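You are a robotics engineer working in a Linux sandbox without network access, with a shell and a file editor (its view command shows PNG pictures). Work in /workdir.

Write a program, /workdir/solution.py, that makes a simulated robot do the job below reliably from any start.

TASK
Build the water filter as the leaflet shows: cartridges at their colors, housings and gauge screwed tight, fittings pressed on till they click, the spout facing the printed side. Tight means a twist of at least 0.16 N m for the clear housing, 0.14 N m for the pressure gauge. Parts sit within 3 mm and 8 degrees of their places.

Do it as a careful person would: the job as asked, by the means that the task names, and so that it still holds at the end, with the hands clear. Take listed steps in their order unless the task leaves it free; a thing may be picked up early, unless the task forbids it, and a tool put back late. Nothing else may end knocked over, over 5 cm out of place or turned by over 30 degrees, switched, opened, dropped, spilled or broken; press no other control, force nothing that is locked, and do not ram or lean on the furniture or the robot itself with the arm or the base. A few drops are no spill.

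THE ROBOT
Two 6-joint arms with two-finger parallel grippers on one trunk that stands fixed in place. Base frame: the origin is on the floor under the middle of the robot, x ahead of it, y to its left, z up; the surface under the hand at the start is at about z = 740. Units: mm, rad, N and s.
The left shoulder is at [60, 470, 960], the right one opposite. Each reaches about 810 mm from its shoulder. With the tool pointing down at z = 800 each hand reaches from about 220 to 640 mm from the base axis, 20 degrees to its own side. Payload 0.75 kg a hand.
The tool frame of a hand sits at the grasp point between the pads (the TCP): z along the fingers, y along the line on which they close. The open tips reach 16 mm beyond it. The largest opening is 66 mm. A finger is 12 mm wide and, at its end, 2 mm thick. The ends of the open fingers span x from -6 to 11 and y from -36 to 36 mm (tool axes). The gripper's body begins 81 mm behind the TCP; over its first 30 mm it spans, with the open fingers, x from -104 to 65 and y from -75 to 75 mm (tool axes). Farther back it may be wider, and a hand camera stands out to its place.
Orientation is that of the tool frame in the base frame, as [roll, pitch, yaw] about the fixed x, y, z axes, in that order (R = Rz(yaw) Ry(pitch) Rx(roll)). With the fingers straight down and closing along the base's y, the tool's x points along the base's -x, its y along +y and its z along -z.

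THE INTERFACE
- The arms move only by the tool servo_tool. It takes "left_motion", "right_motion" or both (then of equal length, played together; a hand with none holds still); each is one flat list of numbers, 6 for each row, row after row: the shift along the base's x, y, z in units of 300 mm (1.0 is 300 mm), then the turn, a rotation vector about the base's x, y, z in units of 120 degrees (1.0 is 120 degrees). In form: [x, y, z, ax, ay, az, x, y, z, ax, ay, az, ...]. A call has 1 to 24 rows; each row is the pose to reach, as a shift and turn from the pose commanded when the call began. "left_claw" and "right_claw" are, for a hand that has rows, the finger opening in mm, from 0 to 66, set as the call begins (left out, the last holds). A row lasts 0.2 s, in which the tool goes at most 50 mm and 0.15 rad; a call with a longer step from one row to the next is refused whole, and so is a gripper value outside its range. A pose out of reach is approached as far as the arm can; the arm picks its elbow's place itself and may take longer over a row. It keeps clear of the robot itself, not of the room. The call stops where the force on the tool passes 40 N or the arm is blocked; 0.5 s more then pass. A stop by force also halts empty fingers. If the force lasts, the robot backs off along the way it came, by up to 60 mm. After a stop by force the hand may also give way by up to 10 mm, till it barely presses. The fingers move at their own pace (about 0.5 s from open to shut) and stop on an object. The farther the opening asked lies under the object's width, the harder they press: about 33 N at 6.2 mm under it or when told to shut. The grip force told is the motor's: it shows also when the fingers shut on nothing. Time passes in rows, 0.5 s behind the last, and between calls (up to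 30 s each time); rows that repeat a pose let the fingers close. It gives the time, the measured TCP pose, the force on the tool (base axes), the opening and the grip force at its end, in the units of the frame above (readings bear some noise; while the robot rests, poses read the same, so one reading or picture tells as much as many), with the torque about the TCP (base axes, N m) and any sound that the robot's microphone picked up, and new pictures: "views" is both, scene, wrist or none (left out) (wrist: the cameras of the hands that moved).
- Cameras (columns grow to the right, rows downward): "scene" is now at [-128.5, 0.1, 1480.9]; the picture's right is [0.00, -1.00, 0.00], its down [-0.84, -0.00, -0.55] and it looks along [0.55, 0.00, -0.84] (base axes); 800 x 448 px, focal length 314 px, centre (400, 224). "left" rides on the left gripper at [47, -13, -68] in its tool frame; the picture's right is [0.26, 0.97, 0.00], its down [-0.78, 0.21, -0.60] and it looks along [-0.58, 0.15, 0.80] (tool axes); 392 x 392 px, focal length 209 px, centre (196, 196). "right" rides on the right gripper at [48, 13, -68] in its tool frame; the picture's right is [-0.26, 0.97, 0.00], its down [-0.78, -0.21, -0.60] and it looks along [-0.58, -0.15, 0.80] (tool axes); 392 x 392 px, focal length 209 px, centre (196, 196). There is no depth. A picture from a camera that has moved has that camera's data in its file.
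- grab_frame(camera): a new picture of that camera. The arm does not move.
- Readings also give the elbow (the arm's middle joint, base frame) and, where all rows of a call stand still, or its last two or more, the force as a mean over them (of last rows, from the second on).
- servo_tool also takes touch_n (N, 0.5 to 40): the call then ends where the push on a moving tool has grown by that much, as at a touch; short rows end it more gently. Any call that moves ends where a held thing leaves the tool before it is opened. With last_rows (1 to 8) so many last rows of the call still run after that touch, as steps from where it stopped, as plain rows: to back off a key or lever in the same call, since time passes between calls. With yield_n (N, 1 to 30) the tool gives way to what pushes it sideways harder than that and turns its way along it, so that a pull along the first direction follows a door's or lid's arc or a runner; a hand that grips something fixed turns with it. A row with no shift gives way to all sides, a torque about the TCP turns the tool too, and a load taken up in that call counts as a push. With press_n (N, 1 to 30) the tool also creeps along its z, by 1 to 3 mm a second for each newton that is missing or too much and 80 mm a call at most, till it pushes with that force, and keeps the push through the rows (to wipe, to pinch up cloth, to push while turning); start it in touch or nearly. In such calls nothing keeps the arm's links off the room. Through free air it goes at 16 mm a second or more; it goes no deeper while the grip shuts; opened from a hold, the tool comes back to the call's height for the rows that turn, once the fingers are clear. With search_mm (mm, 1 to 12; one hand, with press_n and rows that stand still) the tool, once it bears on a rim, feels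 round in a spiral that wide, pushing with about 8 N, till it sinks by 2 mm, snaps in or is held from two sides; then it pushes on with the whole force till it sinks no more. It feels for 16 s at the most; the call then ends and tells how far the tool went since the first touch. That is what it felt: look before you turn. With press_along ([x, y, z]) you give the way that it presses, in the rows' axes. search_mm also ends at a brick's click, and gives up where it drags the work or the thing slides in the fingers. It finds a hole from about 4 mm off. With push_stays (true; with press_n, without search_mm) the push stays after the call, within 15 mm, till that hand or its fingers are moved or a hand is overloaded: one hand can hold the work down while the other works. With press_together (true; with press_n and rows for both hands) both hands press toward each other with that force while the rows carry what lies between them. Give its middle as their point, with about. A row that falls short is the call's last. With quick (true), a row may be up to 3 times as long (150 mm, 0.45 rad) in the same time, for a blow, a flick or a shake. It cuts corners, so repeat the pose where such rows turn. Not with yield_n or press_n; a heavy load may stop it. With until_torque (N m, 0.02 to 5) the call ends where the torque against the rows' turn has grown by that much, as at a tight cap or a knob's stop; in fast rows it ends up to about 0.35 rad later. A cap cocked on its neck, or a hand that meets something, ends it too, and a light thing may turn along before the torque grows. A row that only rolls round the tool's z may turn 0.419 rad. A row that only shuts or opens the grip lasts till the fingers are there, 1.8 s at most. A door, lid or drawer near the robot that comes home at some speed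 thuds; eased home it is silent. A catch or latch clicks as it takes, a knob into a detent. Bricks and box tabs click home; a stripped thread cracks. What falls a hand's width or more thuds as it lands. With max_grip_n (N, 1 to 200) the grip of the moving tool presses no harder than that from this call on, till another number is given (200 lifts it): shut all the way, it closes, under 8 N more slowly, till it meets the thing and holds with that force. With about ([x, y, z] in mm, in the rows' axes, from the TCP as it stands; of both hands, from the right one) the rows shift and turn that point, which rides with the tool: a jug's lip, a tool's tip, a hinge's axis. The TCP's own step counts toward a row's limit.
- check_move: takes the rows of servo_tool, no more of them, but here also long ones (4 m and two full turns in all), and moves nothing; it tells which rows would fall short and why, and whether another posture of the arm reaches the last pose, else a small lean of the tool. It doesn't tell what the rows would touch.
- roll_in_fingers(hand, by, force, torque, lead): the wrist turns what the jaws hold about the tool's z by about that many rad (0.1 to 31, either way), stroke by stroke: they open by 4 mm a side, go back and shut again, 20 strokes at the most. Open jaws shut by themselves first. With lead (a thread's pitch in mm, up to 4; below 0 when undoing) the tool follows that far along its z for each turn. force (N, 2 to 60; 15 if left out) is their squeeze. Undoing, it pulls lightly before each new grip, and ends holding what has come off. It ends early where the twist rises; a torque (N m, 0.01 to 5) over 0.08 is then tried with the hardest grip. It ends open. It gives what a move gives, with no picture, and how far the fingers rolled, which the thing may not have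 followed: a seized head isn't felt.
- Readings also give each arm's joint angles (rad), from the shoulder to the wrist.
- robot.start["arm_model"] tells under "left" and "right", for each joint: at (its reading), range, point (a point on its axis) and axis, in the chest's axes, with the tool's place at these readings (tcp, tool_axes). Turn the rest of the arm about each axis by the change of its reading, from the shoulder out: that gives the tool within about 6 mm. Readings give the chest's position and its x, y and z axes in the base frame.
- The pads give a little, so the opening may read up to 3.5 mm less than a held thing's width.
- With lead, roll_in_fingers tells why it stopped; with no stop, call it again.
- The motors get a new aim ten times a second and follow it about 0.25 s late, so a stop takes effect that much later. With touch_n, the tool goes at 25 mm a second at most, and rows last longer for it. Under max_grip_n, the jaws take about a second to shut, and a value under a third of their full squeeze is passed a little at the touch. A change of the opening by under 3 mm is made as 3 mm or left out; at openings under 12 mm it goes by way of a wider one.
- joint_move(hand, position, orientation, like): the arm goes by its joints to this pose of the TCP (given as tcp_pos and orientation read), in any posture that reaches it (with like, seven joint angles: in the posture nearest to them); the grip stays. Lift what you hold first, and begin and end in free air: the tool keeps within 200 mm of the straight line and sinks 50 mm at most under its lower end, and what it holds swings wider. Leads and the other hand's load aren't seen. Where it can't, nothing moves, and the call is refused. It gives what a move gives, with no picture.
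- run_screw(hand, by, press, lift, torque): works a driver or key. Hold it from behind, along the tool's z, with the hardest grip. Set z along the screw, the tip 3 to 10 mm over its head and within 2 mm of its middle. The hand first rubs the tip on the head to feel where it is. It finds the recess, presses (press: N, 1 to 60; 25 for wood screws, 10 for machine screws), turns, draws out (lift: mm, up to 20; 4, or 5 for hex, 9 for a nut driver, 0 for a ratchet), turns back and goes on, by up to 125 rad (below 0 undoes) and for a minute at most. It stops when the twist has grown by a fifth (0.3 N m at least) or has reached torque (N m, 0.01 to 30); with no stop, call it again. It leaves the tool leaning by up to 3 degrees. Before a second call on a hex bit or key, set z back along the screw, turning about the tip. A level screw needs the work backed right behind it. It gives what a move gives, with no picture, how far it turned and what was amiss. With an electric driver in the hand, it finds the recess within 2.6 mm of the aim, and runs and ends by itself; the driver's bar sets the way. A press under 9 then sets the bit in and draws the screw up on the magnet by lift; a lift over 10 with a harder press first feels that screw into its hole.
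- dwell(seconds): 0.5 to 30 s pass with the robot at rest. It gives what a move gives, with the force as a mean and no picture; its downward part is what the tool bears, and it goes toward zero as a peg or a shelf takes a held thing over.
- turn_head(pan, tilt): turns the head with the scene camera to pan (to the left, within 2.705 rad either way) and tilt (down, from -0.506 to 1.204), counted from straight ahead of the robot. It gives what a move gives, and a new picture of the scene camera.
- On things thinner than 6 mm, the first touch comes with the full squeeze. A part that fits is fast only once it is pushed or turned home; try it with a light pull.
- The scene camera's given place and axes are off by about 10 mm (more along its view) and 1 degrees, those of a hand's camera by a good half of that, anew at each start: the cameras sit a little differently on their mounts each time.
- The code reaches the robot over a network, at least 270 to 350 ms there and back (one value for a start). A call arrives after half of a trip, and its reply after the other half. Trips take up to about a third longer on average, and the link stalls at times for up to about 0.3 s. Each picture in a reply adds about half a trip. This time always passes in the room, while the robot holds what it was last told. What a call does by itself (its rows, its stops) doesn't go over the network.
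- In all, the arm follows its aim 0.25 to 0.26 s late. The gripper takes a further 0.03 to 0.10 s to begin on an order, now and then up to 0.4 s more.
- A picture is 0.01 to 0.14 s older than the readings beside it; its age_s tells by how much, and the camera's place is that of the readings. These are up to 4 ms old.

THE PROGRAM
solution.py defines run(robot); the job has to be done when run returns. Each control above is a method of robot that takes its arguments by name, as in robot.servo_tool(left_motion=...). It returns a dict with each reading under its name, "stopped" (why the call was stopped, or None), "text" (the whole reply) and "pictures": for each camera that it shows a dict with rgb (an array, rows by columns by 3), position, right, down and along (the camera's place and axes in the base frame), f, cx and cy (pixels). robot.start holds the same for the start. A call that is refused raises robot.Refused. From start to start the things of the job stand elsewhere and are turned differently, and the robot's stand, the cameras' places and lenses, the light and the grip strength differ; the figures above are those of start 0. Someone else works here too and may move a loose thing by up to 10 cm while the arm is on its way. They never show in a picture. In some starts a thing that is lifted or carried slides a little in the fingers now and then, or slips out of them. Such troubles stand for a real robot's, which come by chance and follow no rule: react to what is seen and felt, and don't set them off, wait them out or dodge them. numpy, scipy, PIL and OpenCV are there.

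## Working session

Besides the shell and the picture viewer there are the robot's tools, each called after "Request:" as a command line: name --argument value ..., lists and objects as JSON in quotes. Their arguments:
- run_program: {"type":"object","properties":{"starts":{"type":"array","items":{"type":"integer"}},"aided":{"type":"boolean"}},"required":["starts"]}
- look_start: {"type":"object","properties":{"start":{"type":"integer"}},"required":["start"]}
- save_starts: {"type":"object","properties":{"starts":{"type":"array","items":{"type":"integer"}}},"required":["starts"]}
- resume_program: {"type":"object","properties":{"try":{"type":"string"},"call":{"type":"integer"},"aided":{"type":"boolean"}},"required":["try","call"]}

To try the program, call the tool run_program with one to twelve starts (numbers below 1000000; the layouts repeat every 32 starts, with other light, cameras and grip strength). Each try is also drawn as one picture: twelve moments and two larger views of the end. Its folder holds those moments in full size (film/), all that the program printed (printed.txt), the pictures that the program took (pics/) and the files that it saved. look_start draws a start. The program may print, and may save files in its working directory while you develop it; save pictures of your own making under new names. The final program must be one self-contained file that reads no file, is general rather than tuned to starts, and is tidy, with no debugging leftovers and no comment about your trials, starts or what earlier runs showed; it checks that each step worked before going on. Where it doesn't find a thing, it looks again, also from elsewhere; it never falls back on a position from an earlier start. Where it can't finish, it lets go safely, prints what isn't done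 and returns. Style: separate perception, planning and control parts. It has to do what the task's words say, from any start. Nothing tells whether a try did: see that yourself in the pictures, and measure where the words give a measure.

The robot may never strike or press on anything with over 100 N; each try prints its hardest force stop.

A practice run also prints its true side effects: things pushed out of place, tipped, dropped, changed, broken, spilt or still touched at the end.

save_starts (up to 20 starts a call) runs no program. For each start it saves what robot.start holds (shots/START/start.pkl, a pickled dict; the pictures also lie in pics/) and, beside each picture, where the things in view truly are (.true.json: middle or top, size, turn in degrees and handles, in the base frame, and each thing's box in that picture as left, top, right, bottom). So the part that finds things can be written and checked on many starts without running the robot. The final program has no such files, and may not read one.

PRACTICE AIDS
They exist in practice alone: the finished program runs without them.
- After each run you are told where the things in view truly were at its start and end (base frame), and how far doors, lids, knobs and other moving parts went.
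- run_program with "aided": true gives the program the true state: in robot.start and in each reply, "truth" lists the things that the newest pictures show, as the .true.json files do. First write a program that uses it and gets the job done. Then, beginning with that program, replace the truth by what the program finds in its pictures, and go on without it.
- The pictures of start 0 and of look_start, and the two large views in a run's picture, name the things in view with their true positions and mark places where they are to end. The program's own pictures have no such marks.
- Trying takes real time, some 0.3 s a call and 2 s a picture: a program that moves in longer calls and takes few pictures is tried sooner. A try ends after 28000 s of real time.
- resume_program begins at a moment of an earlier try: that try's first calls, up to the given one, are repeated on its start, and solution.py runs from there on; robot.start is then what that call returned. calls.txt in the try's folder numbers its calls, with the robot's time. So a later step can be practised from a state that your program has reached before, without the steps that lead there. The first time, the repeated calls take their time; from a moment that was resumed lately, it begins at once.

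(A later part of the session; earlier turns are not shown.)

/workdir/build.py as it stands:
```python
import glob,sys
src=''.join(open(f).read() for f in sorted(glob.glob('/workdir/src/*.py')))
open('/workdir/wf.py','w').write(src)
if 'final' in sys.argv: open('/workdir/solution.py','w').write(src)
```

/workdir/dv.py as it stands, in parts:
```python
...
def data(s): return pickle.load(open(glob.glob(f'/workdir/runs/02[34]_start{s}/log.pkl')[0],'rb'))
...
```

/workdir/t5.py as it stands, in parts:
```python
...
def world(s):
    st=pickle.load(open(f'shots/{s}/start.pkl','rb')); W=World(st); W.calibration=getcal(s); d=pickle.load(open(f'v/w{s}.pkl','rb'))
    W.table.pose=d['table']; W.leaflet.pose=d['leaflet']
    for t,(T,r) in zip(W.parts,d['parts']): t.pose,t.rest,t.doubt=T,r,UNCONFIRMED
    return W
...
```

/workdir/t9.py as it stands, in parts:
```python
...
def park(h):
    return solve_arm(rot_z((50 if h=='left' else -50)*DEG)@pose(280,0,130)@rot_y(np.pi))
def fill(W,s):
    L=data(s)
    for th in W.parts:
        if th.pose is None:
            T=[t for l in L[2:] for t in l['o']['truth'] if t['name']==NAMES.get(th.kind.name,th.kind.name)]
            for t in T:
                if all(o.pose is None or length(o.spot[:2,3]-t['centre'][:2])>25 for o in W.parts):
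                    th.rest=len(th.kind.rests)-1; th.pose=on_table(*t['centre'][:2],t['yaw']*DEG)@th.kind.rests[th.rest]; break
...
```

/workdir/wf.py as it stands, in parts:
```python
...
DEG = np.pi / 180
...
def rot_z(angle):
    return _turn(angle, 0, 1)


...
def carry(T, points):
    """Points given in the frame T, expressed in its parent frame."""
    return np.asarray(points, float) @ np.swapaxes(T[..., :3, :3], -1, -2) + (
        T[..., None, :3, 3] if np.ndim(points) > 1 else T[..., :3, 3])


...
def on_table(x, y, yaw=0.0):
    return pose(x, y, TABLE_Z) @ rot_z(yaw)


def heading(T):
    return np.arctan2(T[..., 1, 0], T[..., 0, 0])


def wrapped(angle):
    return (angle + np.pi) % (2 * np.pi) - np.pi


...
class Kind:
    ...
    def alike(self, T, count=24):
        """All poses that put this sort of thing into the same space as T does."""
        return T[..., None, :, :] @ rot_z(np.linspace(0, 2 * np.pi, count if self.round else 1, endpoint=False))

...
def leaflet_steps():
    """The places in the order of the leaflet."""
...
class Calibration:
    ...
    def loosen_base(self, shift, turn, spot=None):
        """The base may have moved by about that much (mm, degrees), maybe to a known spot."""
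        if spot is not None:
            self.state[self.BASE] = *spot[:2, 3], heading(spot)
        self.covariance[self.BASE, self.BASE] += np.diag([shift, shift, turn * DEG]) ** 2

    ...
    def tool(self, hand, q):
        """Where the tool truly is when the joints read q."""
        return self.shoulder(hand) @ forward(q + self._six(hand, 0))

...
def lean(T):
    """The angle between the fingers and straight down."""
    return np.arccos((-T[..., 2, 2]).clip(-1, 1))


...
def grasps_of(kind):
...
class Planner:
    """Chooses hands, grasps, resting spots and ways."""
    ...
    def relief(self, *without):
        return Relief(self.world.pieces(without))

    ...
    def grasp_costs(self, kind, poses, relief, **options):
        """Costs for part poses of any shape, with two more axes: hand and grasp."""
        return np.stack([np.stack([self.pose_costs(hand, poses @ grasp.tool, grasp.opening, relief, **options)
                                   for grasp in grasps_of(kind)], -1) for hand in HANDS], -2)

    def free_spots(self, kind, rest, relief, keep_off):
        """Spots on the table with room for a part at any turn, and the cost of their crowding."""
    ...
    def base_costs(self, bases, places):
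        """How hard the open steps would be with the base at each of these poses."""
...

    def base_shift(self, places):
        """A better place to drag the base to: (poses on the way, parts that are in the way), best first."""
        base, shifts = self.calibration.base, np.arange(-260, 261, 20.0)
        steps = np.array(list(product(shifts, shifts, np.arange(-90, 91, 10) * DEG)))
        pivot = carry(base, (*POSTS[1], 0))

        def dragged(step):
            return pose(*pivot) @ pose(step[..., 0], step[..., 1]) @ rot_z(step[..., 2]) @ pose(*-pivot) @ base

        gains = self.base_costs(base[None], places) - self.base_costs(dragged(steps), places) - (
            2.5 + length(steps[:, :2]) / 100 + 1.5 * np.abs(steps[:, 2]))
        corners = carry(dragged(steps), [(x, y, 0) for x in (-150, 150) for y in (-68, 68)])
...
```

```bash
cd /workdir && cat > t10.py <<'E'
from t9 import *
W=world(0); P=Planner(W); places=leaflet_steps(); post={h:park(h) for h in HANDS}
W.calibration.loosen_base(0,0,on_table(398.66,66.52,-110*DEG))
th=[t for t in W.parts if t.kind is SPOUT][0]; kind=SPOUT; rel=P.relief(th)
picks=P.grasp_costs(kind,kind.alike(th.pose),rel)
spots,cr=P.free_spots(kind,0,rel,None); print(len(spots))
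turns = rot_z(np.linspace(0, 2 * np.pi, 18, endpoint=False))
states = kind.alike(spots[:, None] @ turns @ kind.rests[0], 24); c=P.grasp_costs(kind,states,rel)
for g,G in enumerate(grasps_of(kind)):
    print(g,G.width,round(lean(G.tool)/DEG),G.tool[:3,2],G.tool[:3,0],picks[0,:,g],c.min((0,1,2))[:,g])
E
python3 t10.py
```

```text
12
0 8 20 [-0.34  0.   -0.94] [-0.94  0.    0.34] [inf inf] [0.19 0.19]
1 8 10 [-0.17  0.   -0.98] [-0.98  0.    0.17] [inf inf] [0.05 0.05]
2 8 0 [ 0.  0. -1.] [-1.  0. -0.] [inf inf] [0. 0.]
3 8 10 [ 0.17  0.   -0.98] [-0.98  0.   -0.17] [inf inf] [0.05 0.05]
4 8 20 [ 0.34  0.   -0.94] [-0.94  0.   -0.34] [inf inf] [0.19 0.19]
5 8 30 [ 0.5   0.   -0.87] [-0.87  0.   -0.5 ] [inf inf] [0.43 0.43]
6 8 40 [ 0.64  0.   -0.77] [-0.77  0.   -0.64] [inf inf] [0.85 0.9 ]
7 34 130 [-0.26 -0.72  0.64] [0.22 0.6  0.77] [inf inf] [inf inf]
8 34 120 [-0.3  -0.81  0.5 ] [0.17 0.47 0.87] [inf inf] [inf inf]
9 34 110 [-0.32 -0.88  0.34] [0.12 0.32 0.94] [inf inf] [inf inf]
10 34 100 [-0.34 -0.93  0.17] [0.06 0.16 0.98] [ inf 1.44] [inf inf]
11 34 90 [-0.34 -0.94 -0.  ] [-0. -0.  1.] [ inf 1.49] [inf inf]
12 34 80 [-0.34 -0.93 -0.17] [-0.06 -0.16  0.98] [ inf 1.18] [inf inf]
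13 34 70 [-0.32 -0.88 -0.34] [-0.12 -0.32  0.94] [ inf 1.68] [inf inf]
14 34 60 [-0.3  -0.81 -0.5 ] [-0.17 -0.47  0.87] [ inf 2.42] [inf inf]
15 34 50 [-0.26 -0.72 -0.64] [-0.22 -0.6   0.77] [ inf 3.16] [inf inf]
16 34 30 [ 0.17  0.47 -0.87] [-0.3  -0.81 -0.5 ] [inf inf] [0.47 0.52]
17 34 40 [ 0.22  0.6  -0.77] [-0.26 -0.72 -0.64] [inf inf] [0.92 0.93]
18 34 50 [ 0.26  0.72 -0.64] [-0.22 -0.6  -0.77] [inf inf] [1.38 1.36]
19 34 60 [ 0.3   0.81 -0.5 ] [-0.17 -0.47 -0.87] [inf inf] [inf inf]
20 34 70 [ 0.32  0.88 -0.34] [-0.12 -0.32 -0.94] [inf inf] [inf inf]
21 34 80 [ 0.34  0.93 -0.17] [-0.06 -0.16 -0.98] [inf inf] [inf inf]
22 34 90 [0.34 0.94 0.  ] [ 0.  0. -1.] [inf inf] [inf inf]
23 34 100 [0.34 0.93 0.17] [ 0.06  0.16 -0.98] [inf inf] [inf inf]
24 34 110 [0.32 0.88 0.34] [ 0.12  0.32 -0.94] [inf inf] [inf inf]
25 34 120 [0.3  0.81 0.5 ] [ 0.17  0.47 -0.87] [inf inf] [inf inf]
26 34 130 [0.26 0.72 0.64] [ 0.22  0.6  -0.77] [inf inf] [inf inf]
27 34 130 [-0.   -0.77  0.64] [0.   0.64 0.77] [inf inf] [inf inf]
28 34 120 [-0.   -0.87  0.5 ] [0.   0.5  0.87] [ inf 0.76] [inf inf]
29 34 110 [-0.   -0.94  0.34] [0.   0.34 0.94] [ inf 0.09] [inf inf]
30 34 100 [-0.   -0.98  0.17] [0.   0.17 0.98] [ inf 0.01] [inf inf]
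31 34 90 [-0. -1. -0.] [-0. -0.  1.] [ inf 0.02] [inf inf]
32 34 80 [-0.   -0.98 -0.17] [-0.   -0.17  0.98] [ inf 0.27] [inf inf]
33 34 70 [-0.   -0.94 -0.34] [-0.   -0.34  0.94] [inf inf] [inf inf]
34 34 60 [-0.   -0.87 -0.5 ] [-0.   -0.5   0.87] [inf inf] [inf inf]
35 34 50 [-0.   -0.77 -0.64] [-0.   -0.64  0.77] [inf inf] [inf inf]
36 34 40 [ 0.    0.64 -0.77] [-0.   -0.77 -0.64] [inf inf] [0.92 0.93]
37 34 50 [ 0.    0.77 -0.64] [-0.   -0.64 -0.77] [inf inf] [1.38 1.36]
38 34 60 [ 0.    0.87 -0.5 ] [-0.   -0.5  -0.87] [inf inf] [inf inf]
39 34 70 [ 0.    0.94 -0.34] [-0.   -0.34 -0.94] [inf inf] [inf inf]
40 34 80 [ 0.    0.98 -0.17] [-0.   -0.17 -0.98] [inf inf] [inf inf]
41 34 90 [0. 1. 0.] [ 0.  0. -1.] [inf inf] [inf inf]
42 34 100 [0.   0.98 0.17] [ 0.    0.17 -0.98] [inf inf] [inf inf]
43 34 110 [0.   0.94 0.34] [ 0.    0.34 -0.94] [inf inf] [inf inf]
44 34 120 [0.   0.87 0.5 ] [ 0.    0.5  -0.87] [inf inf] [inf inf]
45 34 130 [0.   0.77 0.64] [ 0.    0.64 -0.77] [inf inf] [inf inf]
46 34 130 [ 0.26 -0.72  0.64] [-0.22  0.6   0.77] [inf inf] [inf inf]
47 34 120 [ 0.3  -0.81  0.5 ] [-0.17  0.47  0.87] [ inf 1.67] [inf inf]
48 34 110 [ 0.32 -0.88  0.34] [-0.12  0.32  0.94] [ inf 1.01] [inf inf]
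49 34 100 [ 0.34 -0.93  0.17] [-0.06  0.16  0.98] [ inf 0.95] [inf inf]
50 34 90 [ 0.34 -0.94 -0.  ] [ 0. -0.  1.] [inf  1.] [inf inf]
51 34 80 [ 0.34 -0.93 -0.17] [ 0.06 -0.16  0.98] [inf 1.7] [inf inf]
52 34 70 [ 0.32 -0.88 -0.34] [ 0.12 -0.32  0.94] [inf 2.9] [inf inf]
53 34 60 [ 0.3  -0.81 -0.5 ] [ 0.17 -0.47  0.87] [inf inf] [inf inf]
54 34 50 [ 0.26 -0.72 -0.64] [ 0.22 -0.6   0.77] [ inf 4.41] [inf inf]
55 34 40 [-0.22  0.6  -0.77] [ 0.26 -0.72 -0.64] [inf inf] [0.92 0.93]
56 34 50 [-0.26  0.72 -0.64] [ 0.22 -0.6  -0.77] [inf inf] [1.38 1.36]
57 34 60 [-0.3   0.81 -0.5 ] [ 0.17 -0.47 -0.87] [inf inf] [inf inf]
58 34 70 [-0.32  0.88 -0.34] [ 0.12 -0.32 -0.94] [inf inf] [inf inf]
59 34 80 [-0.34  0.93 -0.17] [ 0.06 -0.16 -0.98] [inf inf] [inf inf]
60 34 90 [-0.34  0.94  0.  ] [-0.  0. -1.] [inf inf] [inf inf]
61 34 100 [-0.34  0.93  0.17] [-0.06  0.16 -0.98] [inf inf] [inf inf]
62 34 110 [-0.32  0.88  0.34] [-0.12  0.32 -0.94] [inf inf] [inf inf]
63 34 120 [-0.3   0.81  0.5 ] [-0.17  0.47 -0.87] [inf inf] [inf inf]
64 34 130 [-0.26  0.72  0.64] [-0.22  0.6  -0.77] [inf inf] [inf inf]
65 8 20 [ 0.34 -0.   -0.94] [ 0.94 -0.    0.34] [inf inf] [0.19 0.19]
66 8 10 [ 0.17 -0.   -0.98] [ 0.98 -0.    0.17] [inf inf] [0.05 0.05]
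67 8 0 [-0.  0. -1.] [ 1. -0. -0.] [inf inf] [0. 0.]
68 8 10 [-0.17  0.   -0.98] [ 0.98 -0.   -0.17] [inf inf] [0.05 0.05]
69 8 20 [-0.34  0.   -0.94] [ 0.94 -0.   -0.34] [inf inf] [0.19 0.19]
70 8 30 [-0.5   0.   -0.87] [ 0.87 -0.   -0.5 ] [inf inf] [0.43 0.43]
71 8 40 [-0.64  0.   -0.77] [ 0.77 -0.   -0.64] [inf inf] [0.85 0.9 ]
72 34 130 [0.26 0.72 0.64] [-0.22 -0.6   0.77] [inf inf] [inf inf]
73 34 120 [0.3  0.81 0.5 ] [-0.17 -0.47  0.87] [inf inf] [inf inf]
74 34 110 [0.32 0.88 0.34] [-0.12 -0.32  0.94] [inf inf] [inf inf]
75 34 100 [0.34 0.93 0.17] [-0.06 -0.16  0.98] [inf inf] [inf inf]
76 34 90 [ 0.34  0.94 -0.  ] [0. 0. 1.] [inf inf] [inf inf]
77 34 80 [ 0.34  0.93 -0.17] [0.06 0.16 0.98] [inf inf] [inf inf]
78 34 70 [ 0.32  0.88 -0.34] [0.12 0.32 0.94] [inf inf] [inf inf]
79 34 60 [ 0.3   0.81 -0.5 ] [0.17 0.47 0.87] [inf inf] [inf inf]
80 34 50 [ 0.26  0.72 -0.64] [0.22 0.6  0.77] [inf inf] [inf inf]
81 34 50 [-0.26 -0.72 -0.64] [ 0.22  0.6  -0.77] [inf inf] [1.38 1.36]
82 34 60 [-0.3  -0.81 -0.5 ] [ 0.17  0.47 -0.87] [inf inf] [inf inf]
83 34 70 [-0.32 -0.88 -0.34] [ 0.12  0.32 -0.94] [ inf 1.74] [inf inf]
84 34 80 [-0.34 -0.93 -0.17] [ 0.06  0.16 -0.98] [ inf 1.29] [inf inf]
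85 34 90 [-0.34 -0.94  0.  ] [-0. -0. -1.] [ inf 1.12] [inf inf]
86 34 100 [-0.34 -0.93  0.17] [-0.06 -0.16 -0.98] [ inf 1.59] [inf inf]
87 34 110 [-0.32 -0.88  0.34] [-0.12 -0.32 -0.94] [inf inf] [inf inf]
88 34 120 [-0.3  -0.81  0.5 ] [-0.17 -0.47 -0.87] [inf inf] [inf inf]
89 34 130 [-0.26 -0.72  0.64] [-0.22 -0.6  -0.77] [inf inf] [inf inf]
90 34 130 [0.   0.77 0.64] [-0.   -0.64  0.77] [inf inf] [inf inf]
91 34 120 [0.   0.87 0.5 ] [-0.   -0.5   0.87] [inf inf] [inf inf]
92 34 110 [0.   0.94 0.34] [-0.   -0.34  0.94] [inf inf] [inf inf]
93 34 100 [0.   0.98 0.17] [-0.   -0.17  0.98] [inf inf] [inf inf]
94 34 90 [ 0.  1. -0.] [0. 0. 1.] [inf inf] [inf inf]
95 34 80 [ 0.    0.98 -0.17] [0.   0.17 0.98] [inf inf] [inf inf]
96 34 70 [ 0.    0.94 -0.34] [0.   0.34 0.94] [inf inf] [inf inf]
97 34 60 [ 0.    0.87 -0.5 ] [0.   0.5  0.87] [inf inf] [inf inf]
98 34 50 [ 0.    0.77 -0.64] [0.   0.64 0.77] [inf inf] [inf inf]
99 34 40 [-0.   -0.64 -0.77] [ 0.    0.77 -0.64] [inf inf] [0.92 0.93]
100 34 50 [-0.   -0.77 -0.64] [ 0.    0.64 -0.77] [inf inf] [1.38 1.36]
101 34 60 [-0.   -0.87 -0.5 ] [ 0.    0.5  -0.87] [inf inf] [inf inf]
102 34 70 [-0.   -0.94 -0.34] [ 0.    0.34 -0.94] [inf inf] [inf inf]
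103 34 80 [-0.   -0.98 -0.17] [ 0.    0.17 -0.98] [inf inf] [inf inf]
104 34 90 [-0. -1.  0.] [-0. -0. -1.] [inf inf] [inf inf]
105 34 100 [-0.   -0.98  0.17] [-0.   -0.17 -0.98] [inf inf] [inf inf]
106 34 110 [-0.   -0.94  0.34] [-0.   -0.34 -0.94] [inf inf] [inf inf]
107 34 120 [-0.   -0.87  0.5 ] [-0.   -0.5  -0.87] [inf inf] [inf inf]
108 34 130 [-0.   -0.77  0.64] [-0.   -0.64 -0.77] [inf inf] [inf inf]
109 34 130 [-0.26  0.72  0.64] [ 0.22 -0.6   0.77] [inf inf] [inf inf]
110 34 120 [-0.3   0.81  0.5 ] [ 0.17 -0.47  0.87] [inf inf] [inf inf]
111 34 110 [-0.32  0.88  0.34] [ 0.12 -0.32  0.94] [inf inf] [inf inf]
112 34 100 [-0.34  0.93  0.17] [ 0.06 -0.16  0.98] [inf inf] [inf inf]
113 34 90 [-0.34  0.94 -0.  ] [-0.  0.  1.] [inf inf] [inf inf]
114 34 80 [-0.34  0.93 -0.17] [-0.06  0.16  0.98] [inf inf] [inf inf]
115 34 70 [-0.32  0.88 -0.34] [-0.12  0.32  0.94] [inf inf] [inf inf]
116 34 60 [-0.3   0.81 -0.5 ] [-0.17  0.47  0.87] [inf inf] [inf inf]
117 34 50 [-0.26  0.72 -0.64] [-0.22  0.6   0.77] [inf inf] [inf inf]
118 34 30 [ 0.17 -0.47 -0.87] [-0.3   0.81 -0.5 ] [inf inf] [0.47 0.52]
119 34 40 [ 0.22 -0.6  -0.77] [-0.26  0.72 -0.64] [inf inf] [0.92 0.93]
120 34 50 [ 0.26 -0.72 -0.64] [-0.22  0.6  -0.77] [inf inf] [1.38 1.36]
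121 34 60 [ 0.3  -0.81 -0.5 ] [-0.17  0.47 -0.87] [inf inf] [inf inf]
122 34 70 [ 0.32 -0.88 -0.34] [-0.12  0.32 -0.94] [ inf 2.95] [inf inf]
123 34 80 [ 0.34 -0.93 -0.17] [-0.06  0.16 -0.98] [ inf 2.49] [inf inf]
124 34 90 [ 0.34 -0.94  0.  ] [ 0. -0. -1.] [ inf 1.12] [inf inf]
125 34 100 [ 0.34 -0.93  0.17] [ 0.06 -0.16 -0.98] [ inf 1.09] [inf inf]
126 34 110 [ 0.32 -0.88  0.34] [ 0.12 -0.32 -0.94] [ inf 1.16] [inf inf]
127 34 120 [ 0.3  -0.81  0.5 ] [ 0.17 -0.47 -0.87] [ inf 1.32] [inf inf]
128 34 130 [ 0.26 -0.72  0.64] [ 0.22 -0.6  -0.77] [ inf 1.62] [inf inf]
```

```bash
cd /workdir && ls runs | tr '\n' ' '; ls runs/020_start0; grep -l until_torque runs/*/*.py; python3 - <<'E'
from dv import *
L=data(0); o=L[4]['o']; print([k for k in o]); print(o['text'][:1500])
E
```

```text
002_start1 004_start0 005_start0 005_start7 006_start0 007_start0 008_start0 009_start0 010_start1 010_start2 010_start3 011_start3 012_start3 013_start0 014_start0 015_start0 016_start0 017_start0 018_start0 019_start0 020_start0 021_start0 022_start0 023_start0 023_start1 024_start10 024_start11 024_start12 024_start13 024_start2 024_start3 024_start4 024_start5 024_start6 024_start7 024_start8 024_start9 calls.txt
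film
film.png
pics
printed.txt
solution.py
t.txt
runs/020_start0/solution.py
runs/021_start0/solution.py
['stopped', 'text', 'clock', 'left_tcp_pos', 'left_orientation', 'left_ft_force', 'left_mean force', 'left_wrist_torque', 'left_gripper_width', 'left_grasp_force', 'left_joint angles', 'left_elbow', 'right_tcp_pos', 'right_orientation', 'right_ft_force', 'right_mean force', 'right_wrist_torque', 'right_gripper_width', 'right_grasp_force', 'right_joint angles', 'right_elbow', "left joints allow a turn about the tool's z of", 'chest position', 'chest axes', 'head pan, tilt', 'truth', 'pictures']
clock: 27.1
left_tcp_pos: [546.8, 256.1, 924.9]
left_orientation: [2.36, -0.375, 0.236]
left_ft_force: [15.1, -3.7, -4.2]
left_mean force: [14.74, -3.41, -3.62]
left_wrist_torque: [0.01, 0.1, -0.2]
left_gripper_width: 66.0
left_grasp_force: 0.0
left_joint angles: [0.218, 0.36, 0.0, 1.787, 1.108, 0.618, 2.618]
left_elbow: [217.0, 435.1, 1220.1]
right_tcp_pos: [238.7, -683.2, 1089.9]
right_orientation: [-3.14, -0.002, 2.269]
right_ft_force: [3.9, -3.3, 0.9]
right_mean force: [3.76, -4.04, 0.96]
right_wrist_torque: [0.05, 0.01, -0.03]
right_gripper_width: 66.0
right_grasp_force: 0.1
right_joint angles: [-0.873, -0.262, 0.0, 1.752, -0.002, 1.655, 0.0]
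right_elbow: [47.0, -454.1, 1264.8]
left joints allow a turn about the tool's z of: [5.585, -0.349]
chest position: [-0.1, 0.0, 960.0]
chest axes: [[1.0, 0.0, 0.0], [0.0, 1.0, 0.0], [0.0, 0.0, 1.0]]
head pan, tilt: [0.002, 0.869]
```

```bash
cd /workdir && cat runs/021_start0/solution.py; cat runs/021_start0/t.txt | cut -c1-200 | head -60; cat solution.py | head -50
```

```text
import sys; sys.path.insert(0,'/workdir')
from ctl import *
def run(robot):
    L,R=start(robot); A=R; B=base(R.o); yaw=-119; u=np.array([np.cos(D(yaw)),np.sin(D(yaw)),0]); c=np.array([577,-380,768.6]); p=c+u*(117-65.4)
    P=pose(Rz(D(yaw))@Ry(np.pi/2),c-u*65.4)
    T=grip_pose(p,yaw+180,35,pad=(2,0,5)); T=pick(A,T,66,rise=170,hover=45); G=inv(T)@P
    q=np.array([570,-450,740]); T=best_place(A,pose(p=q),G,rise=80); pt=G[:3,3]
    A.move(up(T,80)); A.line(up(T,8),8); A.settle(up(T,8),pt,tol=1.5); A.sink(up(T,-4),pt,log=True); A.say('down',T); A.claw(66); A.line(up(A.tool(),10)@pose(p=[0,0,-40])); A.line(up(A.tool(),60),views='wrist')
    T=grip_pose(q+[0,0,120],2,0,pad=(0,0,3)); A.move(up(T,70)); A.line(up(T,35)); A.settle(up(T,35)); A.line(T,6); A.settle(T); A.claw(0); T=A.tool(); G=inv(T)@pose(p=q); pt=G[:3,3]; A.line(up(T,90),views='wrist')
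    q=(B@[88,28,26,1])[:3]; T0=aim(q,azim(A.h,q)); T=up(T0,123)@pose(Rz(D(-150))); A.move(up(T,90)); say(enter(A,up(T,14),pt)); A.look('in'); A.sink(up(T,-2),pt,log=True); A.say('down',T)
    A.claw(0,max_grip_n=20)
    for k in range(5):
        for i in range(5):
            z=A.tool()[2,3]; T1=up(T0,z-q[2]); A.hold(T1@pose(Rz(A.c[5]-A.goal(T1)[5])),[0,0,-3]); o=A.roll(D(60),.15,until_torque=.15)
            say(k,i,(A.tool()[:3,3]-q).round(1),'q6 %.0f lag %.2f'%(np.degrees(A.q[5]),np.degrees(A.c-A.q)[5]),A.o['right_wrist_torque'][2],A.w,thing(A.o,'filter base')['yaw'])
            if o['stopped']: break
        if o['stopped']: break
        A.relax(); A.claw(66); A.roll(D(-150)-A.c[5],.4); A.settle(T); A.claw(0,n=7)
    for i in range(8):
        A.roll(D(.7)); say((A.tool()[:3,3]-q).round(1),'q6 %.1f lag %.2f'%(np.degrees(A.q[5]),np.degrees(A.c-A.q)[5]),A.o['right_wrist_torque'][2],A.w,thing(A.o,'filter base')['yaw'])
    A.relax(); A.claw(66); A.line(up(A.tool(),60),views='both'); home(A)
    save()
at part tcp [ 551.77 -426.33  774.31] [-0.4  0.1 -0.5 -0.1 -0.1  0.3] F [-10.6, 0.7, 5.6] M [0.18, 0.1, 0.04] w 66.0 0.0 t 318.6
grip tcp [ 552.07 -426.31  774.31] [-0.7  0.1 -0.5 -0.  -0.   0.1] F [-8.8, 1.3, 4.7] M [-0.01, 0.05, 0.13] w 55.4 32.7 t 320.5
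place 290 [ 22.07  42.92  81.   -60.65  74.87 -57.26]
   sink [ 0.49  0.26 -9.11] -1.2
   sink [ 1.29  0.33 -6.58] -1.8
   sink [ 2.38  0.81 -4.37] -1.2
   sink [ 2.87  1.23 -3.16] 0.3
   sink [ 2.87  1.23 -3.16] 1.5
   sink [ 2.9   1.21 -3.16] 3.3
   sink [ 2.35  2.39 -3.16] 4.1
down tcp [ 567.61 -444.3   857.02] [ 1.  -0.1  1.   1.2 -0.6 -0.1] F [-11.9, -4.2, 8.2] M [0.4, -0.12, 0.19] w 55.4 33.4 t 339.3
   lined up 9 [0.13 0.23] [ 0.19 -0.1   0.02]
   sink [ 0.29  0.16 -3.45] -0.8
   sink [ 0.54  0.33 -2.14] 1.5
   sink [2.49 2.77 0.55] 0.3
True
   sink [  2.49   2.77 -11.45] 5.5
down tcp [ 426.76 -126.99  898.42] [ 0.8  1.5 -9.4  0.6 -0.8  0. ] F [-3.4, -3.4, 7.5] M [-0.01, 0.2, -0.04] w 55.4 33.3 t 393.5
0 0 [ -0.6   0.7 131.5] q6 -88 lag 0.47 0.03 55.8 -89.0
0 1 [  1.6   0.9 131. ] q6 -28 lag 0.37 0.02 55.8 -89.0
0 2 [  3.3  -0.8 130.5] q6 32 lag 0.55 0.01 55.4 -89.0
0 3 [  2.8  -3.  129.9] q6 92 lag 0.50 0.1 55.8 -89.0
0 4 [  0.7  -3.5 129.2] q6 152 lag 0.48 0.05 55.4 -89.0
1 0 [  0.7  -1.  121.3] q6 -88 lag 0.53 0.09 54.8 -89.0
1 1 [  1.1  -1.  121. ] q6 -28 lag 0.45 0.03 54.8 -89.0
1 2 [  1.3  -1.3 120.5] q6 32 lag 0.45 0.05 54.8 -89.0
1 3 [  1.3  -1.3 120. ] q6 92 lag 0.40 0.08 54.8 -89.0
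1 4 [  0.8  -1.8 119.4] q6 152 lag 0.31 0.04 54.8 -89.0
2 0 [  0.2  -0.9 121.8] q6 -88 lag 0.60 0.06 55.4 -89.0
2 1 [  0.7  -0.6 121.5] q6 -28 lag 0.52 0.05 55.4 -89.0
2 2 [  1.3  -1.2 120.9] q6 32 lag 0.57 0.0 55.4 -89.0
2 3 [  1.2  -2.  120.3] q6 92 lag 0.42 0.11 55.4 -89.0
2 4 [  0.6  -2.3 119.7] q6 152 lag 0.76 0.05 55.4 -89.0
3 0 [  0.5  -1.  124.4] q6 -88 lag 0.20 0.04 55.8 -89.0
3 1 [  0.9  -1.  123.8] q6 -29 lag 0.42 0.02 55.8 -89.0
   >> stopped in row 7 (right hand) : the torque grew by the amount asked; the commanded pose is now the measured one
   STOP stopped in row 7 (right hand): the torque grew by the amount asked; the commanded pose is now the measured one
3 2 [  1.1  -1.2 123.3] q6 30 lag 0.00 -0.32 55.8 -89.0
[  1.1  -1.2 123.3] q6 30.3 lag 0.70 -0.11 55.8 -89.0
[  1.1  -1.3 123.3] q6 30.3 lag 1.41 -0.01 55.8 -89.0
[  1.1  -1.3 123.3] q6 30.3 lag 2.11 0.28 55.8 -89.0
[  1.1  -1.3 123.3] q6 30.3 lag 2.75 0.32 55.8 -89.0
[  1.1  -1.3 123.3] q6 31.0 lag 2.82 0.42 55.8 -89.0
[  1.1  -1.3 123.3] q6 31.9 lag 2.61 0.37 55.8 -89.0
[  1.1  -1.3 123.3] q6 32.6 lag 2.62 0.39 55.8 -89.0
[  1.2  -1.2 123.2] q6 33.4 lag 2.46 0.34 55.8 -89.0
import sys; sys.path.insert(0,'/workdir')
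from ctl import *
def camjac(h,q):
    W=true_tool(h,np.zeros(17),q)@cam_of(h,np.zeros(17))
    return np.array([diff(W,true_tool(h,e*.01,q)@cam_of(h,e*.01))/.01 for e in np.eye(17)]).T
def safe(h,q):
    T=fk(h,q); P=np.array([[0,0,16],[0,78,-80],[0,-78,-80],[-114,0,-92],[60,0,-80],[-114,0,-150]])@T[:3,:3].T+T[:3,3]
    return P[:,2].min()>905 and P[:,0].max()<640 and P[:,0].min()>200
def run(robot):
    A={h:Fine(robot,h,np.zeros(17)) for h in SH}
    B=base(robot.start); truth=robot.start['truth']; rng=np.random.default_rng(0)
    park={h:ik(h,aim(SH[h]+Rz(D(50)*s)@[280,0,130],50*s)) for h,s in(('left',1),('right',-1))}
    for h in SH: A[h].path([park[h]])
    o=robot.turn_head(pan=0.,tilt=.87); LOG.append(dict(h='scene',o=o,tag='scene'))
    if 'truth' in o: truth=o['truth']
    for h in SH:
        C=[]
        for i in range(1500):
            az=azim(h,B[:3,3])+rng.uniform(-170,170); lean=azim(h,B[:3,3])+rng.uniform(-60,60); tilt=rng.uniform(0,50)
            R=aim([0,0,0],lean,tilt)[:3,:3]@Rz(D(lean-az)); W=pose(R)@CAM[h]
            if W[2,2]>-.55: continue
            d=rng.uniform(260,420); p=B[:3,3]+[0,0,26]-(W[:3,2]*d+W[:3,1]*d*.18)-W[:3,3]
            q=ik(h,pose(R,p))
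            if okq(q,.15) and q[2]>.55 and q[4]>.3 and abs(q[3])<1.6 and safe(h,q): C.append((q,camjac(h,q)/np.array([.5,.5,1,.003,.003,.003])[:,None]))
        H=np.diag(1/np.array([.5,.4,.4,2,2,2,2,2,2,.6,.6,.6,6,6,2,.3,.3])**2); V=[]
        for i in range(6):
            if not C: break
            k=max(range(len(C)),key=lambda k:np.linalg.slogdet(H+C[k][1].T@C[k][1])[1]); q,J=C.pop(k); H+=J.T@J; V.append(q)
        say(h,len(C))
        for q in sorted(V,key=lambda q:q[5]): A[h].path([q],hold=2,views='wrist',tag='base'); say(np.degrees(q))
        for t in sorted(truth,key=lambda t:-azim(h,t['centre'])*(1 if h=='right' else -1)):
            c=np.array(t['centre'])
            if t['name']=='filter base' or (c[1]>0)!=(h=='left'): continue
            for tilt in(0,10,20,30,40,50):
                T=aim(c,azim(h,c),tilt); T=T@pose(p=[0,0,-(925-c[2])/np.cos(D(tilt))]); q=ik(h,T)
                if okq(q,.1) and q[2]>.5 and q[4]>.2 and fk(h,q)[0,3]<660: A[h].path([q],hold=2,views='wrist',tag=t['name']); break
        A[h].path([park[h]])
    save()
```

```bash
cd /workdir && cat > t10.py <<'E'
from t9 import *
import wf,inspect
src=inspect.getsource(Planner.base_shift)
for s in range(14):
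    W=world(s); fill(W,s); P=Planner(W); places=leaflet_steps(); b=W.calibration.base
    out='%2d (%3.0f %4.0f %4.0f) edge %3.0f c%3.0f'%(s,*b[:2,3],heading(b)/DEG,carry(W.table.pose,(-360,0,0))[0],P.base_costs(b[None],places)[0])
    for rng in('0, 1, 10','-20, 21, 10','-90, 91, 10'):
        ns=dict(vars(wf)); exec('if 1:\n'+src.replace('-90, 91, 10',rng),ns); o=ns['base_shift'](P,places)
        if o: way,bl=o[0]; out+=' | (%4.0f %4.0f %3.0f) c%3.0f b%d'%(*(way[-1]-b)[:2,3],wrapped(heading(way[-1])-heading(b))/DEG,P.base_costs(way[-1:],places)[0],len(bl))
        else: out+=' |          none          '
    print(out)
E
python3 t10.py
```

```text
 0 (437   57  -90) edge 207 c 57 | ( -40   80   0) c 10 b1 | ( -38   10 -20) c 11 b0 | ( -38   10 -20) c 11 b0
 1 (475  -20   90) edge 277 c 68 | (-100    0   0) c 14 b3 | (-100    0   0) c 14 b3 | (-100    0   0) c 14 b3
 2 (485   25  -12) edge 247 c179 | ( -60  140   0) c 14 b3 | ( -60  140   0) c 14 b3 | ( -73    8  60) c 13 b1
 3 (427  -40  175) edge 205 c 93 | ( -40  180   0) c 14 b4 | ( -45  160  10) c 16 b2 | ( -94   70 -90) c  8 b2
 4 (522  123  -92) edge 249 c 84 | (-180    0   0) c  8 b3 | ( -18   89 -20) c 13 b1 | ( -73   18 -40) c 12 b1
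 5 (495  156   88) edge 247 c 49 | (   0   80   0) c  8 b1 | ( -20  125  10) c  7 b1 | ( -20  125  10) c  7 b1
 6 (371  -17  120) edge 203 c 16 |          none           | ( -37   -9 -20) c 12 b0 | ( -37   41 -40) c  9 b0
 7 (407   -3  -90) edge 164 c 37 | ( -40  -40   0) c 14 b1 | ( -40  -40   0) c 14 b1 | ( -40  -40   0) c 14 b1
 8 (488   49   69) edge 199 c 84 | (-120  -20   0) c  6 b0 | (-122  -24 -10) c  5 b0 | (-122  -24 -10) c  5 b0
 9 (499   -8 -176) edge 283 c225 | ( -40  260   0) c 16 b5 | ( -29  218  20) c 17 b4 | (-110  134 -90) c 18 b1
10 (443    0  106) edge 244 c 64 | ( -80  -20   0) c 17 b0 | ( -99   50 -20) c 13 b0 | ( -99   50 -20) c 13 b0
11 (441   -3  -88) edge 205 c 49 | (-100  -20   0) c 14 b2 | ( -58  191  20) c 11 b2 | ( -58  191  20) c 11 b2
12 (460   55  -90) edge 212 c 70 | (-100    0   0) c 13 b2 | ( -78   30 -20) c 13 b1 | ( -76   34 -30) c 12 b1
13 (506    1  -90) edge 244 c135 | (-160  140   0) c 11 b3 | (-160  140   0) c 11 b3 | (-160  140   0) c 11 b3
```

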